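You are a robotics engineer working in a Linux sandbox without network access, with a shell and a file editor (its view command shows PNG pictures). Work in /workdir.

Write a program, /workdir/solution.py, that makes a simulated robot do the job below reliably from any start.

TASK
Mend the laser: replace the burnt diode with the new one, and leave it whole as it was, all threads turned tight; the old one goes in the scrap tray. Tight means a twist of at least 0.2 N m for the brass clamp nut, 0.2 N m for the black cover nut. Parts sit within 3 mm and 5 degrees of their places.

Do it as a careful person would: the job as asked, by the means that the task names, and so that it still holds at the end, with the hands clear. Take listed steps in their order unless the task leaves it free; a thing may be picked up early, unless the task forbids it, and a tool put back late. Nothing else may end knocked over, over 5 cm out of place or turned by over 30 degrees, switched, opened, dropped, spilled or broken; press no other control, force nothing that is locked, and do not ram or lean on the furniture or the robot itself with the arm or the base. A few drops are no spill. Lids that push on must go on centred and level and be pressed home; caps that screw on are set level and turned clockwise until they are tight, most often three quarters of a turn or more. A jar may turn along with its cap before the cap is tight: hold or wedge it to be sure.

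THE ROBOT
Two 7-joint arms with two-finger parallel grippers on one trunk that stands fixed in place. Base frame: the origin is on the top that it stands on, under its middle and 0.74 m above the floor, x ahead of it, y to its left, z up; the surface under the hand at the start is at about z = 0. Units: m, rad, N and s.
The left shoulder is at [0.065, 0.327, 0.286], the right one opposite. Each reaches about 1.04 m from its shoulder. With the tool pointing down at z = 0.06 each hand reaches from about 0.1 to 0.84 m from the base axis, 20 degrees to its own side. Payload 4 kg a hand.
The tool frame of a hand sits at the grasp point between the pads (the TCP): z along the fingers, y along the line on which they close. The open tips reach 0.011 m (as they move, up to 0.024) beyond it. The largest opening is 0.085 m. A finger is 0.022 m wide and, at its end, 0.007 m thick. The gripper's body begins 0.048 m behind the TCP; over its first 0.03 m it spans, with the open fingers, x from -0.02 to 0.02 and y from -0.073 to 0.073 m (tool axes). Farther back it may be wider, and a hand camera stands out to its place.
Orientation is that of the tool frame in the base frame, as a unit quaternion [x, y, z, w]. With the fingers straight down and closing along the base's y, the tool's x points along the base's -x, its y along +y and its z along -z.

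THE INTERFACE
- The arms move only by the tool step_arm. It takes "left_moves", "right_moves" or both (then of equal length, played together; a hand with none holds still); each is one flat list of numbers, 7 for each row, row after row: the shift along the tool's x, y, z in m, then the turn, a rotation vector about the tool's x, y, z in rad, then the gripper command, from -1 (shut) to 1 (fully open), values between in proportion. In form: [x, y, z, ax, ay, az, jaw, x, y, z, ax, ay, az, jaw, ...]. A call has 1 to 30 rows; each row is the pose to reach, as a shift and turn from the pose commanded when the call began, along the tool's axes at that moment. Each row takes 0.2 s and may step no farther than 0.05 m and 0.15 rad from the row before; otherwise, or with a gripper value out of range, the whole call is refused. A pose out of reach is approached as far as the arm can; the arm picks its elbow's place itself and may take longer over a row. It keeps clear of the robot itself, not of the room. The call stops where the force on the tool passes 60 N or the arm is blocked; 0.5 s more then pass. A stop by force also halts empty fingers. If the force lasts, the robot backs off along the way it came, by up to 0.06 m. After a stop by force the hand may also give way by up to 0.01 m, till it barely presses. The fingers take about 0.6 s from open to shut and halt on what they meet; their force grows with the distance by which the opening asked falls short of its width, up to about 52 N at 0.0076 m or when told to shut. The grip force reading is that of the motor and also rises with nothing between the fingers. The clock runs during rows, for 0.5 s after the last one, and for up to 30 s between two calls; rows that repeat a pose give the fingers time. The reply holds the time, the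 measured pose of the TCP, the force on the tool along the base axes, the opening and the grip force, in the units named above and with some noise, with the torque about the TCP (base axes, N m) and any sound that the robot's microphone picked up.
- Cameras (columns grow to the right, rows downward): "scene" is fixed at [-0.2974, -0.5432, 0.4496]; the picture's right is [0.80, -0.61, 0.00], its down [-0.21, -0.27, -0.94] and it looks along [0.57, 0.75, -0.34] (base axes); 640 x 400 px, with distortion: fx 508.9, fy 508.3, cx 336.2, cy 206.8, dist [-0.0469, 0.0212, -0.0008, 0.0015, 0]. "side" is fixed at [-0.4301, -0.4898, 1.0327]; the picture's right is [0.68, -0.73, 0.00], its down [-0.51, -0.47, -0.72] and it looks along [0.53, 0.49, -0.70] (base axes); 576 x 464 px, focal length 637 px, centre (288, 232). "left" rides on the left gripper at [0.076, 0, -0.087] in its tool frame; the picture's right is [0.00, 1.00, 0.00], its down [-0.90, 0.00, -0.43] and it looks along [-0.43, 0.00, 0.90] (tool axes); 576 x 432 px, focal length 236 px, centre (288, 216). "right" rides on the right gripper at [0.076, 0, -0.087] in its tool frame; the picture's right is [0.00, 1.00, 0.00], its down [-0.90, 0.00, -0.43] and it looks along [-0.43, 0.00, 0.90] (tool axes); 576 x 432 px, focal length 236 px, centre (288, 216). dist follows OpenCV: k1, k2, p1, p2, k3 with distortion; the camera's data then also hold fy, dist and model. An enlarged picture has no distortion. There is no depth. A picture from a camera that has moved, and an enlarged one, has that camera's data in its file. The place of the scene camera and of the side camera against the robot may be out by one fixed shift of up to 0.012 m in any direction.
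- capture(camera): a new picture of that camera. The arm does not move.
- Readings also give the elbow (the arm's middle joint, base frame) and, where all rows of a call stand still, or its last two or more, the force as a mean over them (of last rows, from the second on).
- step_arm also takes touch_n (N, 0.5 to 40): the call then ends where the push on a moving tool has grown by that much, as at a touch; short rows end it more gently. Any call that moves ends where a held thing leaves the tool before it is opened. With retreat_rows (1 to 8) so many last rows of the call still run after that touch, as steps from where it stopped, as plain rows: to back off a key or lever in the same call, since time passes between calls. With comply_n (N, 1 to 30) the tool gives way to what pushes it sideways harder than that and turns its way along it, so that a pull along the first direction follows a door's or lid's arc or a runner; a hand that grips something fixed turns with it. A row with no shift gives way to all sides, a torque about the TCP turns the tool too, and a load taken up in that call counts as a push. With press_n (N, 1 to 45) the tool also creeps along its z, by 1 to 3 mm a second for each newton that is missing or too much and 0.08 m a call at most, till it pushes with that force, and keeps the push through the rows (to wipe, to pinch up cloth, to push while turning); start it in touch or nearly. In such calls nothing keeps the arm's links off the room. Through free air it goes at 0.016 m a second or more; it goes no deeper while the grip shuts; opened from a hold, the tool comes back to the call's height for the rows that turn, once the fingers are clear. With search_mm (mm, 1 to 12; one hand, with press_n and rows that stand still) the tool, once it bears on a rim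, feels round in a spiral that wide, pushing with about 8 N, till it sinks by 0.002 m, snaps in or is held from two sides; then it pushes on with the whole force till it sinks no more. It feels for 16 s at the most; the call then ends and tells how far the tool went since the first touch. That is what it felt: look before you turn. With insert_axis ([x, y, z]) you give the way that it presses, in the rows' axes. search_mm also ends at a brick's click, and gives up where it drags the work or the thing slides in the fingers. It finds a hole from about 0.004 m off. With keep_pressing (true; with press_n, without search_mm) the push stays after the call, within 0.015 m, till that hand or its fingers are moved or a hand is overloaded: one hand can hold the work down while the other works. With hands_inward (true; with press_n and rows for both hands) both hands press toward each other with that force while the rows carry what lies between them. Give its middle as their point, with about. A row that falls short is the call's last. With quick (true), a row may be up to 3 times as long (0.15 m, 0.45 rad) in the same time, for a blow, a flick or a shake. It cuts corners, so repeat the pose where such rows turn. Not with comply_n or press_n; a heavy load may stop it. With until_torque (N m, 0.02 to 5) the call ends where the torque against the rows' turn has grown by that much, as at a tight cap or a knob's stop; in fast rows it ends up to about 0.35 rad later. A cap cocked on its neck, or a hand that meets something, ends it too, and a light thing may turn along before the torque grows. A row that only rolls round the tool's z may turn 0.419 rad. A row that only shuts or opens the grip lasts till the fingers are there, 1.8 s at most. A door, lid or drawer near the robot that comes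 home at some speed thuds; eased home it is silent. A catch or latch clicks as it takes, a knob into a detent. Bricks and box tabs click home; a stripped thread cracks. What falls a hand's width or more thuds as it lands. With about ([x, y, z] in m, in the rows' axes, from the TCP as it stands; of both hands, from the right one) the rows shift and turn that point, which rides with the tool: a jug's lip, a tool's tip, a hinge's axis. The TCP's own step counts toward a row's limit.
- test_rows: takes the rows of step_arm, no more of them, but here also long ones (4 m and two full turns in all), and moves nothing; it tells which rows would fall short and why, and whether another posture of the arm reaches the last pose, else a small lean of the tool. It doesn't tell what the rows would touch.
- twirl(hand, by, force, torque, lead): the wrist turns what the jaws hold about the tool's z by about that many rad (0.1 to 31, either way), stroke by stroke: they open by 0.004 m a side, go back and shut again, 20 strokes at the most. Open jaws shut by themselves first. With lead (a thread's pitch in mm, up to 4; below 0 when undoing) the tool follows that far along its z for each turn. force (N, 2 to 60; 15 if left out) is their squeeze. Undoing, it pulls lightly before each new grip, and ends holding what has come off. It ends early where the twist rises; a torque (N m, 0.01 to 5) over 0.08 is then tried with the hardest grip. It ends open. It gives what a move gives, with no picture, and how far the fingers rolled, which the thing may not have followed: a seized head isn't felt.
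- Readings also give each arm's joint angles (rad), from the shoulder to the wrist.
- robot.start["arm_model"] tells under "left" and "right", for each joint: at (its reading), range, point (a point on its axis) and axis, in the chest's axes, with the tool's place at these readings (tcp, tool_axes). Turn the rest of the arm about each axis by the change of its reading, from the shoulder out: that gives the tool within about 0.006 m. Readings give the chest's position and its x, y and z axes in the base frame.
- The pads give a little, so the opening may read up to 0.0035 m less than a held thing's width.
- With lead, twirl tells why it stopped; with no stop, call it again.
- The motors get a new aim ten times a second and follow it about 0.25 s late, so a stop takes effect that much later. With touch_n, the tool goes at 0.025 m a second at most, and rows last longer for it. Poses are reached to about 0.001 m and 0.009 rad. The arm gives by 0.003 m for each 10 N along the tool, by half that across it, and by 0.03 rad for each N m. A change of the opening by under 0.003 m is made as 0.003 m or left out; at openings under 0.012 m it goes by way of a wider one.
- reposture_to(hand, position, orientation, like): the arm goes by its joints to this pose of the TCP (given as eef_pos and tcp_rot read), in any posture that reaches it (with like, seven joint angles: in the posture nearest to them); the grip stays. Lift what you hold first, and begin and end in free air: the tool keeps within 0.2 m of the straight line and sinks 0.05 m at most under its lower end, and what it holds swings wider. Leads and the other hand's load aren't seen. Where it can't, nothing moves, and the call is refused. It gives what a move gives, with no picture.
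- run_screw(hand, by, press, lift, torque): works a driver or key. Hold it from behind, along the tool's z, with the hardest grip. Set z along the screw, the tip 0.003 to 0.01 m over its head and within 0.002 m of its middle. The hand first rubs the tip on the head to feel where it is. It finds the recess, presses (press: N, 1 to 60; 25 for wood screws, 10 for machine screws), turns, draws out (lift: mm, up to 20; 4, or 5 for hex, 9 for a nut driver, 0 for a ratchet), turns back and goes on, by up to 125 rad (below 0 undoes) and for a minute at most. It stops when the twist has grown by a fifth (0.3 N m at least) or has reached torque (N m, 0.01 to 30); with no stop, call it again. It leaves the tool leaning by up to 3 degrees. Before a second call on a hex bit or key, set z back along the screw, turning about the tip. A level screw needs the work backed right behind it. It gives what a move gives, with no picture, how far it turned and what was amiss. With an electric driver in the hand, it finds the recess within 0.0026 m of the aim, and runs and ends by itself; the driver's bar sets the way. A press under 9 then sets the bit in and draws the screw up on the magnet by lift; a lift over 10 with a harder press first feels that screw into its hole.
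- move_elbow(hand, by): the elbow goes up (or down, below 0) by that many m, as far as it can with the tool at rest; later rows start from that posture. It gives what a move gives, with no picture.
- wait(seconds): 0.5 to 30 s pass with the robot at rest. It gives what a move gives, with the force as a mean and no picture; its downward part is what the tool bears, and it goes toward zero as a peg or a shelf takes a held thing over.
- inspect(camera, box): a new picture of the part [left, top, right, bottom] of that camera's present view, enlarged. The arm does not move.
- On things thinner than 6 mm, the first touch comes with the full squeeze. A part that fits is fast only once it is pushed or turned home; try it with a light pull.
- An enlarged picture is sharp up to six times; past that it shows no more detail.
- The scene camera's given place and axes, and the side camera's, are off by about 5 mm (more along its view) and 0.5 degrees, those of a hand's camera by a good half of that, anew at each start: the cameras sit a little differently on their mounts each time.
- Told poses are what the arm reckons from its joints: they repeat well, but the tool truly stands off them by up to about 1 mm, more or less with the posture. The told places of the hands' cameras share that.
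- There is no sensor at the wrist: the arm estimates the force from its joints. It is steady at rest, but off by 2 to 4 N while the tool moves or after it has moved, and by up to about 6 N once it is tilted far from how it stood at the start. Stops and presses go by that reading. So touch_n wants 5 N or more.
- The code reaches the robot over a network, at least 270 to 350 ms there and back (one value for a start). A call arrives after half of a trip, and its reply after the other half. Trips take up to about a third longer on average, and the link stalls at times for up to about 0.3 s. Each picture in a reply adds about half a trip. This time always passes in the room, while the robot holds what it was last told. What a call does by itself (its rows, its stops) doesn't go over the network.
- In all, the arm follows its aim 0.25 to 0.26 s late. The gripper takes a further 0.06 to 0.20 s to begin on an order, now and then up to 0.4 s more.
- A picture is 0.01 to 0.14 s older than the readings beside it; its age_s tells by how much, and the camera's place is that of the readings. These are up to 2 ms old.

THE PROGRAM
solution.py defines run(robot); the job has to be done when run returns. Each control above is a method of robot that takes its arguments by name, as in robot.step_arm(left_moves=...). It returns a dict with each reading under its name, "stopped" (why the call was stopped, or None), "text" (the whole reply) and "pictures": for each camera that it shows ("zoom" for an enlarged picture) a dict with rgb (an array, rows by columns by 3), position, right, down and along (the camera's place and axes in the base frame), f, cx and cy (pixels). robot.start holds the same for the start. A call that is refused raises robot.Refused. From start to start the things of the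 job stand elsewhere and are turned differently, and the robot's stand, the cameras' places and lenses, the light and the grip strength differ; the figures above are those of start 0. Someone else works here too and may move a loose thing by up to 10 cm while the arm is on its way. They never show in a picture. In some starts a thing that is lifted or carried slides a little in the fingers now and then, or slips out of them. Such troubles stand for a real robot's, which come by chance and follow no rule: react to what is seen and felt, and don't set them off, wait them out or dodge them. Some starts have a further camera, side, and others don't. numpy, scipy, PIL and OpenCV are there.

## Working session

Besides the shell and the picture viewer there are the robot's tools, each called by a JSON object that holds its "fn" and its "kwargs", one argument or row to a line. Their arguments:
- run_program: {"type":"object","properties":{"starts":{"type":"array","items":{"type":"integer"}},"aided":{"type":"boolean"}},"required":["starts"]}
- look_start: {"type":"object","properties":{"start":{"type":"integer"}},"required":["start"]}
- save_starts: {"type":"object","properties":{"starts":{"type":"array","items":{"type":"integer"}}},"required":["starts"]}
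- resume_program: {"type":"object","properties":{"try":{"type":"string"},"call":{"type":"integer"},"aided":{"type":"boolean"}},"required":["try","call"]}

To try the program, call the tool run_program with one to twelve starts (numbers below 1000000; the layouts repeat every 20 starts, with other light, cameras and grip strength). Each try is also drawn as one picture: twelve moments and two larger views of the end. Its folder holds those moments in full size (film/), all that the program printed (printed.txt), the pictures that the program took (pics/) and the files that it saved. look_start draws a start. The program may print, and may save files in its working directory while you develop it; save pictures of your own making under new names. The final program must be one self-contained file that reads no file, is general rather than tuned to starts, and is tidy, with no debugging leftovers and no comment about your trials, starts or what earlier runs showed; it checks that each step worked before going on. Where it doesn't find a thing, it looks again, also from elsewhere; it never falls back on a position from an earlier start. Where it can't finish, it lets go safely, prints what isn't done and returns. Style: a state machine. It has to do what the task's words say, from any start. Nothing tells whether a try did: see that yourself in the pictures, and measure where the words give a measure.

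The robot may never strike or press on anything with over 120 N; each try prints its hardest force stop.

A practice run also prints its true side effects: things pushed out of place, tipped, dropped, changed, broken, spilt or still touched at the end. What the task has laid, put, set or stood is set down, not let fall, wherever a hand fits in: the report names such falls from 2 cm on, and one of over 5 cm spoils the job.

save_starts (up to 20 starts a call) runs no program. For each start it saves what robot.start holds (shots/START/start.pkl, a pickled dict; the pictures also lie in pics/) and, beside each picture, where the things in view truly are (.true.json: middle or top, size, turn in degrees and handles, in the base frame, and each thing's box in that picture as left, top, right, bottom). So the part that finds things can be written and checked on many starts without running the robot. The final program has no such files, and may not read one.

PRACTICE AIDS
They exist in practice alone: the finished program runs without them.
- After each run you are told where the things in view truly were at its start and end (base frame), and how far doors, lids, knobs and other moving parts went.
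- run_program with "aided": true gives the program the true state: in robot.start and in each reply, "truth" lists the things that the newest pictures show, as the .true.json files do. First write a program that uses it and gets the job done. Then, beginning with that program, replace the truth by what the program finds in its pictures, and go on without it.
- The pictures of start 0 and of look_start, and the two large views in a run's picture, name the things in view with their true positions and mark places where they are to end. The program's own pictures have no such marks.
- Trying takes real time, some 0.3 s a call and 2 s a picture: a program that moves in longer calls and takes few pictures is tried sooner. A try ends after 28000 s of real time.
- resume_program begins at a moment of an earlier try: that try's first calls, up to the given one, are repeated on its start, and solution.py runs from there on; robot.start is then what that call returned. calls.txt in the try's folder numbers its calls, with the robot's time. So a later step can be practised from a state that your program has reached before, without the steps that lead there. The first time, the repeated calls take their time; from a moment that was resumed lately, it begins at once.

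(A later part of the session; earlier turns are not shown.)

```bash
cd /workdir; ls; wc -l src/*; cat build.sh; cat lg.sh; cat src/a_geom.py src/b_shapes.py
```

```text
__pycache__
build.sh
dev.py
last.sh
lg.sh
mont.py
pics
runs
shots
solution.py
src
start0
v
   90 src/a_geom.py
  149 src/b_shapes.py
  263 src/c_view.py
  151 src/d_arm.py
  105 src/e_bench.py
  524 src/f_job.py
  101 src/z_dev.py
 1383 total
#!/bin/bash
# build.sh [dev]
cd /workdir; cat src/[a-y]_*.py > solution.py; [ "$1" = dev ] && cat src/z_dev.py >> solution.py; python3 -m py_compile solution.py && wc -l solution.py
#!/bin/bash
# lg.sh run from_call to_call : compact log
awk -v a=${2:-0} -v b=${3:-99999} '{c=substr($1,2)+0; if(c>=a&&c<=b)print}' runs/$1/log.txt | grep -v "${X:-roll \|pull \|NEXT\|standing}" | sed -e 's/black cover nut/BNUT/;s/brass clamp nut/YNUT/;s/ truth / T/;s/, /,/g;s/ at (/ (/;s/|y-\?0\.0 /|/g' | cut -c1-${C:-170}
"""Replace the laser's burnt diode.

The right arm does the work, guided by its hand camera. Lengths are in m and
angles in rad; a pose is a 4 x 4 matrix in the base frame unless said otherwise.
"""
import itertools
import re
from dataclasses import dataclass, replace
from enum import Enum

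import cv2
import numpy as np
from scipy.spatial import ConvexHull
from scipy.spatial.transform import Rotation

DEG = np.pi / 180


# ---------------------------------------------------------------- geometry

def pose(shift=(0, 0, 0), turn=(0, 0, 0)):
    """The pose with this origin and this rotation vector."""
    result = np.eye(4)
    result[:3, :3] = Rotation.from_rotvec(np.array(turn, float)).as_matrix()
    result[:3, 3] = shift
    return result


def level(x, y, z, yaw=0.0):
    return pose((x, y, z), (0, 0, yaw))


def downward(x, y, z, yaw=0.0, lean=0.0):
    """A tool pose with the fingers down. At yaw 0 the camera is on the -x side;
    a lean lifts the camera."""
    return level(x, y, z, yaw) @ pose(turn=(0, np.pi + lean, 0))


def inverse(frame):
    result = np.eye(4)
    result[:3, :3] = frame[:3, :3].T
    result[:3, 3] = -frame[:3, :3].T @ frame[:3, 3]
    return result


def carry(frame, points):
    return np.asarray(points, float) @ frame[:3, :3].T + frame[:3, 3]


def shifted(frame, x=0.0, y=0.0, z=0.0):
    return pose((x, y, z)) @ frame


def turn_of(frame):
    return Rotation.from_matrix(frame[:3, :3]).as_rotvec()


def yaw_of(frame):
    """The heading of a frame, taken from its y axis."""
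    return np.arctan2(-frame[0, 1], frame[1, 1])


def tilt_of(frame):
    return np.arccos(np.clip(frame[2, 2], -1, 1))


def wrap(angle, period=2 * np.pi):
    return (angle + period / 2) % period - period / 2


def gap(a, b):
    """Distance and angle between two poses."""
    return np.linalg.norm(a[:3, 3] - b[:3, 3]), np.linalg.norm(turn_of(inverse(a) @ b))


def corners(xs, ys, zs):
    return np.array([(x, y, z) for x in xs for y in ys for z in zs], float)


def blend(start, end, share, spin=0.0):
    """The pose that share of the way; `spin` of its turn is made about the vertical."""
    rest = turn_of(inverse(level(0, 0, 0, spin) @ start) @ end)
    result = level(0, 0, 0, spin * share) @ start @ pose(turn=rest * share)
    result[:3, 3] = start[:3, 3] + share * (end[:3, 3] - start[:3, 3])
    return result


def at_height(frame, z):
    return shifted(frame, z=z - frame[2, 3])


# ------------------------------------------------------------------ shapes
# An edge is an array of rows (point, direction) in the part's own frame.

def line(start, end, step=0.002):
    start, end = np.array(start, float), np.array(end, float)
    length = np.linalg.norm(end - start)
    count = max(2, round(length / step))
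    points = start + np.outer((np.arange(count) + 0.5) / count, end - start)
    return np.hstack([points, np.tile((end - start) / length, (count, 1))])


def rectangle(size_x, size_y, z, x=0.0, y=0.0, corner=0.001, step=0.002):
    a, b = size_x / 2, size_y / 2
    return np.vstack(
        [line((x + s * a, y - b + corner, z), (x + s * a, y + b - corner, z), step) for s in (1, -1)]
        + [line((x - a + corner, y + s * b, z), (x + a - corner, y + s * b, z), step) for s in (1, -1)])


def circle(radius, z, x=0.0, y=0.0, count=36, arc=(0, 2 * np.pi)):
    t = arc[0] + (np.arange(count) + 0.5) / count * (arc[1] - arc[0])
    return np.column_stack([x + radius * np.cos(t), y + radius * np.sin(t), np.full(count, z),
                            -np.sin(t), np.cos(t), np.zeros(count)])


def moved(frame, edges):
    return np.hstack([carry(frame, edges[:, :3]), edges[:, 3:] @ frame[:3, :3].T])


COVER_EDGES = np.vstack([rectangle(0.116, 0.17, 0.089, step=0.004)]
                        + [rectangle(0.0222, 0.0702, 0.0894, x=x, step=0.004) for x in (-0.036, 0.036)])
SHIELD_EDGES = np.vstack([rectangle(0.0963, 0.1082, 0.065, step=0.003), circle(0.009, 0.083, count=16)])
TRAY_EDGES = rectangle(0.11, 0.09, 0.025, corner=0.014, step=0.003)
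BAR_PIN = -0.0231
DIODE_RADIUS = 0.008


def nut_edges(eye):
    towards = np.arctan2(eye[1], eye[0])
    return np.vstack([circle(0.0125, 0.015, count=20, arc=(towards - 1.3, towards + 1.3)),
                      circle(0.0128, 0.015, count=28, arc=(towards + 1.6, towards + 2 * np.pi - 1.6)),
                      circle(0.0033, 0.015, count=20)])


def bar_edges(eye):
    """The clamp bar; its origin is under the hole for the stud."""
    edges = [line((x0, y, 0.0087), (x1, y, 0.0087), 0.0012)
             for x0, x1 in ((0.007, 0.036), (-0.017, -0.007)) for y in (-0.0075, 0.0075)]
    edges += [circle(0.0079, 0.0083, x=BAR_PIN, count=6, arc=(side - 0.3, side + 0.3)) for side in (-np.pi / 2, np.pi / 2)]
    edges += [circle(0.0078, 0.0007 if eye[0] < BAR_PIN else 0.0087, x=BAR_PIN, count=20, arc=(1.95, 4.33)),
              line((0.0372, -0.006, 0.0088 * (eye[0] < 0.037)), (0.0372, 0.006, 0.0088 * (eye[0] < 0.037)), 0.0008),
              circle(0.0036, 0.0083, count=20), circle(0.0031, 0.0083, x=BAR_PIN, count=20)]
    return np.vstack(edges)


def diode_edges(eye):
    """The outline and rings of a diode as seen from `eye`; its red end lies at +y."""
    towards = np.arctan2(eye[2], eye[0])
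    limb = np.arccos(DIODE_RADIUS / max(np.hypot(eye[0], eye[2]), 0.02))
    edges = []
    for angle in (towards - limb, towards + limb):
        x, z = DIODE_RADIUS * np.cos(angle), DIODE_RADIUS * np.sin(angle)
        edges += [line((x, start, z), (x, end, z), step)
                  for start, end, step in ((-0.0232, -0.0186, 0.0007), (-0.018, 0.0165, 0.002), (0.019, 0.024, 0.0005))]
    for y, radius, count in ((0.025, 0.0074, 16), (0.0182, 0.0078, 14), (-0.0184, 0.008, 14), (-0.0234, 0.008, 8), (-0.025, 0.0073, 8)):
        side = towards + np.pi * (abs(y) > 0.024 and eye[1] / y > 1)
        ring = circle(radius, 0, count=count, arc=(side - 1.1, side + 1.1))
        edges.append(moved(pose((0, y, 0), (np.pi / 2, 0, 0)), ring))
    return np.vstack(edges)


def tint(hue, width, least=0.25):
    """A function that rates colours from 0 to 1 by how near they come to that hue (degrees)."""
    def rate(rgb):
        hsv = cv2.cvtColor(rgb / 255, cv2.COLOR_RGB2HSV)
        near = np.clip((width - np.abs(wrap(hsv[..., 0] - hue, 360))) / 8 + 0.5, 0, 1)
        return near * np.clip((hsv[..., 1] - least) / 0.12 + 0.5, 0, 1) * (hsv[..., 2] > 0.06)
    return rate


red, green, yellow, bench = tint(357, 22), tint(143, 22, 0.3), tint(48, 16, 0.4), tint(187, 24, 0.1)


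def warm(rgb):
    """Brass and copper, which glare to white."""
    return np.maximum(tint(35, 28, 0.2)(rgb), rgb[..., 0] > 240)


def black(rgb):
    top, low = rgb.max(axis=-1), rgb.min(axis=-1)
    return ((top < 60) | (top < 190) & (top - low < 0.25 * top)).astype(np.float32)


# ------------------------------------------------------------------- parts

@dataclass(eq=False)
class Part:
    """A thing of the job. Its frame has the laser's axes when it is in place."""
    name: str
    edges: object               # edges(eye), for the fit to a picture
    colour: object              # rates the colours of its face
    face: np.ndarray            # points that span that face
    size: tuple                 # half its extent along x and y, and its height
    period: float               # the turn after which it looks the same, 0 if round
    seat: tuple = None          # its place in the laser's frame
    grip: np.ndarray = None     # the tool's pose in its frame
    width: float = 0.0          # between the fingers
    opening: float = 0.0        # of the fingers, on the way to it
    lift: float = 0.0           # how far it must rise to come clear of its seat
    rest: float = 0.0           # height of its origin over what it lies on
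    spare: float = 0.0          # room to be left around it on the bench
    home: np.ndarray = None     # its pose on the laser
    place: np.ndarray = None    # its pose as last seen

    @property
    def is_nut(self):
        return self.period == 0

    @property
    def is_diode(self):
        return self.rest > 0

    @property
    def is_tall(self):
        return self.size[2] > 0.05


def make_parts():
    black_nut = Part("black cover nut", nut_edges, black, circle(0.0125, 0.015)[:, :3], (0.013, 0.013, 0.015), 0,
                     grip=downward(0, 0, 0.0275, -90 * DEG), width=0.0256, opening=0.035, lift=0.011)
    diode = Part("new diode", diode_edges, red, corners((-0.007, 0.007), (0.018, 0.025), (0.003,)),
                 (0.008, 0.025, 0.016), 2 * np.pi, seat=(0.018, 0.016, 0.042),
                 grip=downward(0, 0, 0, -90 * DEG, 25 * DEG) @ pose((0.0045, 0, -0.021)),
                 width=0.0156, opening=0.024, lift=0.012, rest=DIODE_RADIUS)
    return dict(
        near_nut=replace(black_nut, seat=(0, -0.068, 0.103)),
        far_nut=replace(black_nut, seat=(0, 0.068, 0.103)),
        cover=Part("red cover", lambda eye: COVER_EDGES, red, COVER_EDGES[:, :3], (0.058, 0.085, 0.111), np.pi,
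                   seat=(0, 0, 0.014), grip=downward(0, 0, 0.116, -90 * DEG), width=0.014, opening=0.03, lift=0.011),
        shield=Part("heat shield", lambda eye: SHIELD_EDGES, warm, SHIELD_EDGES[:-16, :3], (0.049, 0.055, 0.083), np.pi,
                    seat=(0, 0, 0.014), grip=downward(0, 0, 0.0905, -105 * DEG), width=0.0196, opening=0.032, lift=0.009),
        brass_nut=replace(black_nut, name="brass clamp nut", colour=warm, seat=(-0.011, 0.016, 0.059),
                          grip=downward(0, 0, 0.0295, -90 * DEG), lift=0.012),
        bar=Part("clamp bar", bar_edges, green, corners((-0.03, 0.037), (-0.0075, 0.0075), (0.009,)), (0.037, 0.008, 0.009), 2 * np.pi,
                 seat=(-0.011, 0.016, 0.05), grip=downward(-0.01, 0, 0.026), width=0.0157, opening=0.023, lift=0.021),
        burnt=replace(diode, name="burnt diode"),
        diode=replace(diode, spare=0.1),
        tray=Part("scrap tray", lambda eye: TRAY_EDGES, yellow, TRAY_EDGES[:, :3], (0.055, 0.045, 0.025), np.pi, spare=0.1))
```

```bash
cd /workdir; cat src/c_view.py
```

```text
# ------------------------------------------------------------------ vision

CAMERA = np.array([[0, -0.90283, -0.43, 0.0762],       # in the tool frame
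                   [1, 0, 0, 0],
                   [0, -0.43, 0.90283, -0.0867],
                   [0, 0, 0, 1]])
FOCAL, PICTURE = 236.3, np.array([576, 432])


def finger_blocks(opening):
    """Corner sets, in the tool frame, that enclose the fingers and their links."""
    half = opening / 2
    tip = np.interp(opening, (0.026, 0.05, 0.085), (0.024, 0.021, 0.011))
    blocks = [corners((-0.03, 0.03), (-0.05, 0.05), (-0.08, -0.05))]
    for s in (1, -1):
        blocks.append(corners((-0.011, 0.0115), (s * (half - 0.0003), s * (half + 0.008)), (tip - 0.04, tip + 0.0005)))
        blocks.append(np.vstack([
            corners((-0.011, 0.0115), (s * half, s * (half + 0.016)), (tip - 0.02,)),
            corners((-0.014, 0.015), (s * half, s * (half + 0.02)), (tip - 0.038,))]))
        blocks.append(np.vstack([
            corners((-0.02, 0.02), (s * (half + 0.0005), s * (half + 0.028)), (tip - 0.037,)),
            corners((-0.02, 0.02), (s * 0.008, s * (0.06 + 0.3 * half)), (-0.056,))]))
    return blocks


class View:
    """A picture of the hand camera, with the poses of the camera and the tool."""

    def __init__(self, picture, opening, mount):
        self.rgb = np.asarray(picture["rgb"], np.float32)
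        self.focal = picture["f"]
        self.centre = np.array([picture["cx"], picture["cy"]]) - 0.5
        self.told = np.eye(4)
        self.told[:3] = np.column_stack([picture[key] for key in ("right", "down", "along", "position")])
        self.tool, self.opening = self.told @ inverse(CAMERA), opening
        self.blurred = {}
        self.remount(mount)

    def remount(self, mount):
        """Apply the measured error of the camera's mounting."""
        self.camera = self.told @ mount
        self.clear = np.zeros(self.rgb.shape[:2], np.uint8)
        self.clear[3:-3, 3:-3] = 1
        for block in finger_blocks(self.opening):
            self.hide(carry(self.tool, block))

    def hide(self, points):
        """Leave out the part of the picture that these points span."""
        pixels = np.clip(self.project(points), -20000, 20000)
        cv2.fillConvexPoly(self.clear, cv2.convexHull(np.round(pixels).astype(np.int32)), 0)

    def project(self, points, camera=None):
        camera = self.camera if camera is None else camera
        local = (points - camera[:3, 3]) @ camera[:3, :3]
        return self.focal * local[..., :2] / np.maximum(local[..., 2:], 0.004) + self.centre

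    def scale(self, point):
        """Pixels per metre at that point."""
        return self.focal / max((point - self.camera[:3, 3]) @ self.camera[:3, 2], 0.02)

    def sample(self, pixels, blur=0.0):
        blur = round(blur * 2) / 2
        if blur not in self.blurred:
            self.blurred[blur] = cv2.GaussianBlur(self.rgb, (0, 0), blur) if blur else self.rgb
        return cv2.remap(self.blurred[blur], pixels.astype(np.float32), None, cv2.INTER_LINEAR,
                         borderMode=cv2.BORDER_REPLICATE)

    def sees(self, pixels):
        return cv2.remap(self.clear, pixels.astype(np.float32), None, cv2.INTER_NEAREST) > 0

    def plan(self, points, cell):
        """The colours at a grid of points that are `cell` apart, and which are in sight."""
        pixels = self.project(points)
        middle = points[points.shape[0] // 2, points.shape[1] // 2]
        return self.sample(pixels, min(0.4 * cell * self.scale(middle), 6)), self.sees(pixels)

    def match(self, edges, reach):
        """Find the picture's edge next to each model point, within `reach` of it.

        Gives the points that are in sight, the edges' normals, the pixels found,
        their weights and the reach in pixels."""
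        pixels = self.project(edges[:, :3])
        along = self.project(edges[:, :3] + 1e-4 * edges[:, 3:]) - pixels
        along /= np.linalg.norm(along, axis=1, keepdims=True) + 1e-12
        normal = along[:, ::-1] * (1, -1)
        span = max(reach * self.scale(edges[:, :3].mean(axis=0)), 1.5)
        step = max(span / 8, 0.5)
        offsets = np.arange(-round(span / step) - 2, round(span / step) + 3) * step
        rays = pixels[:, None] + normal[:, None] * offsets[:, None]
        seen = self.sees(rays[:, [2, len(offsets) // 2, -3]]).all(axis=1)
        blur = max(step, 0.9)
        profile = sum(self.sample(rays + s * blur * along[:, None], blur) for s in (-1.5, 0, 1.5)) / 3
        gain = 8 / np.sqrt(profile.mean(axis=1, keepdims=True) + 8) * blur / step
        slope = np.linalg.norm((profile[:, 2:] - profile[:, :-2]) * gain, axis=2)
        left, peak, right = slope[:, :-2], slope[:, 1:-1], slope[:, 2:]
        merit = (peak >= left) * (peak > right) * peak / (peak + 25) * np.exp(-(offsets[2:-2] / span) ** 2)
        rows, best = np.arange(len(edges)), merit.argmax(axis=1)
        left, peak, right = left[rows, best], peak[rows, best], right[rows, best]
        fine = np.clip((right - left) / np.maximum(4 * peak - 2 * left - 2 * right, 1e-6), -0.5, 0.5)
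        found = pixels + normal * (offsets[2:-2][best] + fine * step)[:, None]
        weight = np.clip((peak - 3) / 8, 0, 1) * (merit[rows, best] > 0)
        return edges[seen, :3], normal[seen], found[seen], weight[seen], span


def align(shape, views, start, slack, reaches=(0.003, 0.0018, 0.001, 0.0006), mount_slack=None):
    """Fit a shape's edges to the views.

    `shape(eye)` gives the edges seen from a point in the part's frame, and `slack`
    how far each of the six coordinates of `start` may be off, in that frame. With
    `mount_slack`, an error of the camera's mounting is fitted along with them.
    Gives the pose, the share of its edges that were met, and the mounting error."""
    slack = np.array(list(slack) + list(mount_slack or [0] * 6), float)
    free = np.flatnonzero(slack)
    state = np.zeros(12)

    def poses(values):
        return start @ pose(values[:3], values[3:6]), pose(values[6:9], values[9:])

    def misses(values):
        part, error = poses(values)
        return np.concatenate([((view.project(carry(part, points), view.camera @ error) - found) * normal).sum(axis=1) / span
                               for view, (points, normal, found, _, span) in zip(views, matches)])

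    for reach in np.repeat(reaches, 2):
        part, error = poses(state)
        matches, total = [], 0
        for view in views:
            seen_as = view.camera @ inverse(view.camera @ error) @ part
            edges = shape(carry(inverse(seen_as), view.camera[:3, 3]))
            points, *rest = view.match(moved(seen_as, edges), reach)
            matches.append((carry(inverse(seen_as), points), *rest))
            total += len(edges)
        weight = np.concatenate([match[3] for match in matches])
        if len(weight) < 0.25 * total:
            return start, 0.0, np.eye(4)
        miss = misses(state)
        change = np.column_stack([(misses(state + 1e-5 * np.eye(12)[i]) - miss) / 1e-5 * slack[i] for i in free])
        offset, step = state[free] / slack[free], np.zeros(len(free))
        for spread in (1.0, 0.5, 0.3, 0.3):
            trust = 4 * weight / (1 + ((miss + change @ step) / spread) ** 2) ** 2
            step = -np.linalg.solve(change.T @ (change * trust[:, None]) + np.eye(len(free)),
                                    change.T @ (trust * miss) + offset)
        state[free] += step * slack[free]
    part, error = poses(state)
    return part, float(np.mean(weight * (np.abs(misses(state)) < 0.6))), error


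def grid(x, y, z, half, cell):
    steps = np.arange(-round(half / cell), round(half / cell) + 1) * cell
    return np.stack(np.broadcast_arrays(x + steps[None], y + steps[:, None], z), axis=-1)


def search(part, view, around, radius, yaws, cell, count=1):
    """The likeliest poses of a part that stands level within `radius` of a point,
    by the directions of its edges and the colour of its face."""
    height = part.face[:, 2].min()
    size = np.hypot(*part.size[:2]) + 0.005
    rgb, seen = view.plan(grid(around[0], around[1], around[2] + height, radius + size + cell, cell), cell)
    dx, dy = (cv2.Sobel(np.sqrt(rgb + 8), cv2.CV_32F, *order) for order in ((1, 0), (0, 1)))
    field = np.dstack([(dx * dx - dy * dy).sum(axis=2), 2 * (dx * dy).sum(axis=2)])
    field *= (seen / (np.linalg.norm(field, axis=2) + 12))[..., None]
    layers = np.dstack([cv2.GaussianBlur(field, (0, 0), 0.8), part.colour(rgb) * seen, bench(rgb) * seen])
    middle = round(size / cell)
    eye = view.camera[:3, 3] - around

    def spot(outline):
        """Weighs what lies within an outline against a band around it."""
        inner = cv2.fillConvexPoly(np.zeros((2 * middle + 1,) * 2, np.uint8), cv2.convexHull(outline.astype(np.int32)), 1)
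        band = cv2.dilate(inner, np.ones((2 * round(0.004 / cell) + 1,) * 2, np.uint8)) - inner
        return inner / inner.sum() - band / band.sum()

    scores = []
    for yaw in yaws:
        turn = level(0, 0, 0, yaw)
        edges = moved(turn, part.edges(carry(inverse(turn), eye)))
        points = eye + (edges[:, :3] - eye) * ((height - eye[2]) / (edges[:, 2:3] - eye[2]))
        cells = np.clip(np.round(points[:, :2] / cell).astype(int) + middle, 0, 2 * middle)
        angle = 2 * np.arctan2(edges[:, 4], edges[:, 3])
        stencil = np.zeros((2 * middle + 1, 2 * middle + 1, 4), np.float32)
        np.add.at(stencil[..., :2], (cells[:, 1], cells[:, 0]),
                  np.column_stack([-np.cos(angle), -np.sin(angle)]) / len(edges))
        stencil[..., 2] = 0.45 * spot(np.round(carry(turn, part.face)[:, :2] / cell).astype(int) + middle)
        stencil[..., 3] = -0.4 * spot(cells)
        scores.append(cv2.matchTemplate(layers.astype(np.float32), stencil, cv2.TM_CCORR))
    best, which = np.max(scores, axis=0), np.argmax(scores, axis=0)
    poses = []
    for _ in range(count):
        row, column = np.unravel_index(best.argmax(), best.shape)
        x, y = around[:2] + (np.array([column, row]) - best.shape[0] // 2) * cell
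        poses.append((float(best[row, column]), level(x, y, around[2], yaws[which[row, column]])))
        cv2.circle(best, (int(column), int(row)), round(0.02 / cell), -1, -1)
    return poses


def headings(part, step, around=0.0, span=np.pi):
    """The headings to try for a part, within `span` of one."""
    span = min(span, part.period / 2)
    return around + np.linspace(-span, span, 2 * int(np.ceil(span / step)) + 1)


def colour_of(view, frame, points):
    """The colours at those points of a part that are in sight."""
    pixels = view.project(carry(frame, points))[None]
    return view.sample(pixels, 1.0)[view.sees(pixels)][None]


def looks_right(part, view, frame):
    """Whether the colours at that pose are the part's."""
    face = part.face[part.face[:, 2] == part.face[:, 2].min()]
    inner = np.vstack([face.mean(axis=0) + share * (face - face.mean(axis=0)) for share in (0.5, 0.7, 0.85)])
    colours = colour_of(view, frame, inner)
    return colours.size > 0 and part.colour(colours).mean() > 0.35


def is_burnt(view, frame):
    """Whether the diode at that pose has the brown body of the burnt one."""
    colours = colour_of(view, frame, corners((-0.004, 0, 0.004), np.linspace(-0.016, 0.014, 8), (0.007,)))
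    return colours.size > 0 and tint(22, 25, 0.15)(colours).mean() > 0.5


def recognise(part, view, guess, radius, span=np.pi, heights=(None,)):
    """The part's pose in this picture within `radius` and `span` of a guess, or None."""
    length = max(part.size[:2])
    cell = max(length / 36, radius / 60, 0.0005)
    yaws = headings(part, min(2.5 * cell / length, 0.2), yaw_of(guess), span)
    free = 0.0 if part.is_nut else 1.0
    tight = (0.004, 0.004, 0.002, 0.01, 0.01, 0.1 * free)
    loose = (0.004, 0.004, 0.01, 0.15, 0.15, 0.1 * free)
    fits = []
    for slack in (tight, loose):
        if part.is_diode:
            slack = (*slack[:3], 0.15, 0, slack[5])
        for height in heights:
            around = guess[:3, 3] if height is None else np.array([*guess[:2, 3], height + part.rest])
            for _, start in search(part, view, around, radius, yaws, cell, 2):
                frame, share, _ = align(part.edges, [view], start, slack)
                if share > 0.66 and looks_right(part, view, frame):
                    fits.append((share, frame))
                    if share > 0.76:
                        return frame
    return max(fits, key=lambda fit: fit[0])[1] if fits else None


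def pose_in_hand(part, view, held):
    """The pose of a held part in the tool frame, or None. Between the pads it can
    slide and pitch; it is taken to have stayed as `held` unless the picture differs."""
    pivot = level(*carry(view.tool, (0, 0, 0.019)), yaw_of(view.tool))
    within = inverse(pivot) @ view.tool @ held

    def shape(eye):
        return moved(within, part.edges(carry(inverse(within), eye)))

    frame, best = None, 0.0
    for loose, (x, pitch, z) in itertools.product((False, True), itertools.product(
            (0, 0.004, -0.004), (0, 0.12, -0.12, 0.27, -0.27), (0, -0.005, 0.005))):
        if best < 0.8 and (loose or x == pitch == 0):
            slack = (0.001, 0.0005, 0.005, 0.01, 0.1, 0.04) if loose else (0.0001 + 0.0005 * part.is_tall, 0.0005, 0.004, 0.006, 0.02, 0.02)
            other, share, _ = align(shape, [view], pivot @ pose((x, 0, z), (0, pitch, 0)), slack)
            if share > best + 0.02:
                frame, best = other, share
    return inverse(view.tool) @ frame @ within if best > 0.5 else None
```

```bash
cd /workdir; cat src/d_arm.py src/e_bench.py
```

```text
# --------------------------------------------------------------------- arm

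OPEN = 0.085
SHOULDER = np.array([0.06, -0.33])
WRIST = (0, 0, -0.31)          # in the tool frame
ROLL_LIMIT = 2.85               # of the last joint, with a margin
GIVE = 0.0018                   # the arm yields this much to a light push


class Trouble(Exception):
    """A step did not work; the part has to be looked for again."""


class Arm:
    """One arm, moved by poses in the base frame."""

    def __init__(self, robot, side):
        self.robot, self.side = robot, side
        self.jaw = 1.0
        self.mount = np.eye(4)
        self.read(robot.start)
        self.aim = self.tool

    def read(self, reply):
        self.tool = pose(reply[f"{self.side}_eef_pos"], Rotation.from_quat(reply[f"{self.side}_tcp_rot"]).as_rotvec())
        self.opening = reply[f"{self.side}_grip_width"]
        self.twist = reply[f"{self.side}_wrist_torque"][2]
        self.wrist = reply[f"{self.side}_joint angles"][6]
        self.stopped = reply.get("stopped")

    def rows(self, path):
        flat, last = [], np.zeros(3)
        for target in path:
            step = inverse(self.aim) @ target
            turn = turn_of(step)
            other = turn * (1 - 2 * np.pi / max(np.linalg.norm(turn), 1e-9))
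            last = min(turn, other, key=lambda vector: np.linalg.norm(vector - last))
            flat += [*step[:3, 3], *last, self.jaw]
        return {f"{self.side}_moves": [float(value) for value in flat]}

    def play(self, path, **options):
        """Run through these poses, a row each. False if the arm was stopped."""
        self.read(self.robot.step_arm(**self.rows(path), **options))
        self.aim = self.tool if self.stopped else path[-1]
        return not self.stopped

    def spins(self, targets):
        """For each leg, the turn about the vertical that keeps the last joint in its range."""
        wrist = self.wrist
        for start, end in zip([self.aim] + targets, targets):
            (x0, y0), (x1, y1) = start[:2, 3] - SHOULDER, end[:2, 3] - SHOULDER
            swing = wrap(np.arctan2(y1, x1) - np.arctan2(y0, x0))
            spin = wrap(yaw_of(end) - yaw_of(start))
            if abs(spin) > 0.3 and self.side == "right":
                spin = wrap(wrist + spin - swing) - wrist + swing
            wrist += spin - swing
            yield start, end, spin

    def path(self, targets, stride, turn_stride):
        path = []
        for start, end, spin in self.spins(targets):
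            turn = abs(spin) + gap(level(0, 0, 0, spin) @ start, end)[1]
            count = int(max(gap(start, end)[0] / stride, turn / turn_stride)) + 1
            path += [blend(start, end, (i + 1) / count, spin) for i in range(count)]
        return path

    def go(self, *targets, stride=0.03, **options):
        """Move straight from pose to pose through free air. False if it did not get there."""
        path = self.path(list(targets), stride, 0.12)
        for first in range(0, len(path), 24):
            if not self.play(path[first:first + 24], **options):
                return False
        distance, angle = gap(self.aim, self.tool)
        self.aim = blend(self.aim, self.tool, 0.4 if distance < 0.0015 and angle < 0.012 else 1.0)
        return distance < 0.004 and angle < 0.03

    def must_go(self, *targets, **options):
        if not self.go(*targets, **options):
            raise Trouble(self.stopped or "a pose was out of reach")

    def reposture(self, target, like):
        """Go to a pose with joint angles like these, or else as the arm stands."""
        try:
            self.read(self.robot.reposture_to(hand=self.side, position=target[:3, 3].tolist(), like=like,
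                                              orientation=Rotation.from_matrix(target[:3, :3]).as_quat().tolist()))
            self.aim = self.tool
        except self.robot.Refused:
            self.go(target)

    def settle(self, target, point=(0, 0, 0.024), within=0.0004):
        """Go to a pose, until that point of the tool is over its place."""
        for _ in range(5):
            self.must_go(target)
            if np.linalg.norm((carry(self.tool, point) - carry(target, point))[:2]) < within:
                break

    def rows_in_reach(self, path):
        text = self.robot.test_rows(**self.rows(path))["text"]
        short = re.search(r"short\D*(\d+)", text)
        return int(short.group(1)) - 1 if short else len(path)

    def can_go(self, *targets):
        path = self.path(list(targets), 0.15, 0.6)
        return self.rows_in_reach(path) == len(path)

    def sink(self, target, beyond=0.003):
        """Lower the tool step by step until it bears on something, to `beyond` under
        a pose at most, and ease the push. Gives its height over that pose."""
        while self.aim[2, 3] > target[2, 3] - beyond and self.tool[2, 3] - self.aim[2, 3] < GIVE:
            if not self.play([at_height(target, self.aim[2, 3] - 0.0015)]):
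                raise Trouble(self.stopped)
        height = self.tool[2, 3]
        self.play([at_height(target, height - 0.0005)])
        return height - target[2, 3]

    def set_opening(self, opening):
        self.jaw = 2 * opening / OPEN - 1
        self.play([self.aim])

    def roll(self, angle, rise=0.0, rate=0.4, **options):
        """Turn the tool clockwise about its axis as seen from above. Gives the angle turned."""
        count = int(abs(angle) / rate) + 1
        start, before = self.aim, yaw_of(self.tool)
        wrist = self.wrist
        self.play([start @ pose((0, 0, -rise * share), (0, 0, angle * share))
                   for share in np.arange(1, count + 1) / count], **options)
        rough = wrist - self.wrist if self.stopped else angle
        return rough + wrap(before - yaw_of(self.tool) - rough)

    def roll_range(self, target):
        """How far the tool can roll either way at a pose just below it."""
        limits = []
        for way in (-1, 1):
            angles = way * np.arange(0, ROLL_LIMIT + way * self.wrist, 0.22)[:29]
            count = self.rows_in_reach([target @ pose(turn=(0, 0, angle)) for angle in angles])
            limits.append(angles[-1] if count == len(angles) else angles[max(count - 2, 0)])
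        return limits

    def look(self, point=None, radius=0.0):
        """A picture, enlarged to show `radius` around a point if one is given."""
        if point is not None:
            local = carry(inverse(self.tool @ CAMERA @ self.mount), point)
            half = max(FOCAL * radius / max(local[2], 0.02), 36) * PICTURE / PICTURE[1]
            if half[1] < PICTURE[1] / 2:
                middle = np.clip(FOCAL * local[:2] / local[2] + PICTURE / 2, half, PICTURE - half)
                box = [int(round(value)) for value in (*(middle - half), *(middle + half))]
                picture = self.robot.inspect(camera=self.side, box=box)["pictures"]["zoom"]
                return View(picture, self.opening, self.mount)
        return View(self.robot.capture(camera=self.side)["pictures"][self.side], self.opening, self.mount)


# ------------------------------------------------------------------- bench

CELL = 0.005
PLAN = grid(0.4, -0.1, 0.0, 0.55, CELL)
HAND = corners((-0.045, 0.105), (-0.075, 0.075), (-0.06, -0.2))     # with its camera, in the tool frame


def box_mask(frame, half_x, half_y):
    local = np.abs(carry(inverse(frame), PLAN))
    return (local[..., 0] < half_x) & (local[..., 1] < half_y)


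def value_at(layer, points):
    cells = np.clip(np.round((points[..., :2] - PLAN[0, 0, :2]) / CELL).astype(int), 0, len(PLAN) - 1)
    return layer[cells[..., 1], cells[..., 0]]


def area_under(mask, points, margin):
    """For each cell of the plan, the area of the mask under a box around these points, set there."""
    low = np.round((points[:, :2].min(axis=0) - margin) / CELL).astype(int)
    high = np.round((points[:, :2].max(axis=0) + margin) / CELL).astype(int)
    return CELL ** 2 * cv2.boxFilter(mask.astype(np.float32), -1, tuple(high - low + 1), anchor=tuple(-low), normalize=False)


class Bench:
    """Where the bench top is bare, as seen from above."""

    def __init__(self):
        self.bare = np.zeros(PLAN.shape[:2], bool)
        self.taken = np.zeros(PLAN.shape[:2], bool)
        self.barred = np.zeros(PLAN.shape[:2], bool)

    def add(self, view):
        rgb, seen = view.plan(PLAN, CELL)
        bare = cv2.medianBlur(bench(rgb).astype(np.float32), 3) > 0.5
        self.bare |= seen & bare
        self.taken |= (cv2.erode(seen.astype(np.uint8), np.ones((7, 7), np.uint8)) > 0) & ~bare

    def open_top(self):
        """The cells where a loose thing can lie: not on the leaflet, and not off the bench."""
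        return cv2.morphologyEx(self.bare.astype(np.uint8), cv2.MORPH_CLOSE, np.ones((33, 33), np.uint8)) > 0

    def bar(self, frame):
        """Rule out a place that proved to be of no use."""
        self.barred |= box_mask(frame, 0.03, 0.03)

    def spot(self, part, grips, others):
        """A pose on the bare top for a part, with room for the hand in each of these grips, or None."""
        low = self.taken | ~self.bare
        walls = cv2.morphologyEx(low.astype(np.uint8), cv2.MORPH_OPEN, np.ones((25, 25), np.uint8)) > 0
        for other in others:
            low |= box_mask(other.place, other.size[0] + 0.005, other.size[1] + 0.005)
            if other.is_tall and not part.is_tall:
                walls |= box_mask(other.place, *other.size[:2])
            if other.spare:
                low |= np.linalg.norm(PLAN[..., :2] - other.place[:2, 3], axis=2) < other.spare * (1 if part.is_tall else 0.4)
        base = np.linalg.norm(PLAN[..., :2] - ((0.32, -0.6) if part.is_tall else (0.33, -0.12)), axis=2)
        base += 1000 * ((PLAN[..., 0] < 0.15) | self.barred)
        half = part.opening / 2 + 0.008
        foot = np.vstack([corners((-part.size[0], part.size[0]), (-part.size[1], part.size[1]), (0,))]
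                         + [carry(grip, corners((-0.011, 0.011), (-half, half), (0.02,))) for grip in grips])
        hand = np.vstack([carry(grip, HAND) for grip in grips])
        best, least = None, 5.0
        for yaw in np.arange(4) * 90 * DEG:
            turn = level(0, 0, 0, yaw)
            cost = (base + 0.04 * abs(wrap(yaw_of(turn @ grips[0]) + 90 * DEG))
                    + 1e5 * area_under(low, carry(turn, foot), 0.012) + 60 * area_under(low, carry(turn, foot), 0.022)
                    + 1e4 * area_under(walls, carry(turn, hand), 0.01) + 15 * area_under(walls, carry(turn, hand), 0.03))
            for grip in grips:
                reach = np.linalg.norm(PLAN[..., :2] + carry(turn @ grip, WRIST)[:2] - SHOULDER, axis=2)
                cost += 1000 * ((reach < 0.265) | (reach > 0.69))
            if cost.min() < least:
                x, y, _ = PLAN[np.unravel_index(cost.argmin(), cost.shape)]
                best, least = level(x, y, part.rest, yaw), cost.min()
        return best


def columns(points, height):
    """Points stacked from the bench top up to a height."""
    return np.vstack([np.column_stack([points[:, :2], np.full(len(points), z)])
                      for z in np.arange(height, 0, -0.007)])


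def clutter_around(part, view):
    """Points for whatever lies on the bench next to a part."""
    points = grid(*part.place[:2, 3], 0.007, 0.04, 0.002)
    rgb, seen = view.plan(points, 0.002)
    taken = seen & (cv2.medianBlur(bench(rgb).astype(np.float32), 3) < 0.3)
    local = np.abs(carry(inverse(part.place), points))
    taken &= (local[..., 0] > part.size[0] + 0.0035) | (local[..., 1] > part.size[1] + 0.005)
    return columns(points[taken], 0.021)


def crowding(tool, opening, points):
    """How many of these points the hand would meet."""
    local = carry(inverse(tool), points)
    blocks = finger_blocks(opening) + [corners((-0.04, 0.04), (-0.04, 0.04), (-0.25, -0.05)),
                                       corners((0, 0.1), (-0.025, 0.025), (-0.13, -0.068))]
    inside = np.zeros(len(points), bool)
    for block in blocks:
        faces = ConvexHull(block).equations
        inside |= (local @ faces[:, :3].T + faces[:, 3]).max(axis=1) < 0.001
    return int(inside.sum())
```

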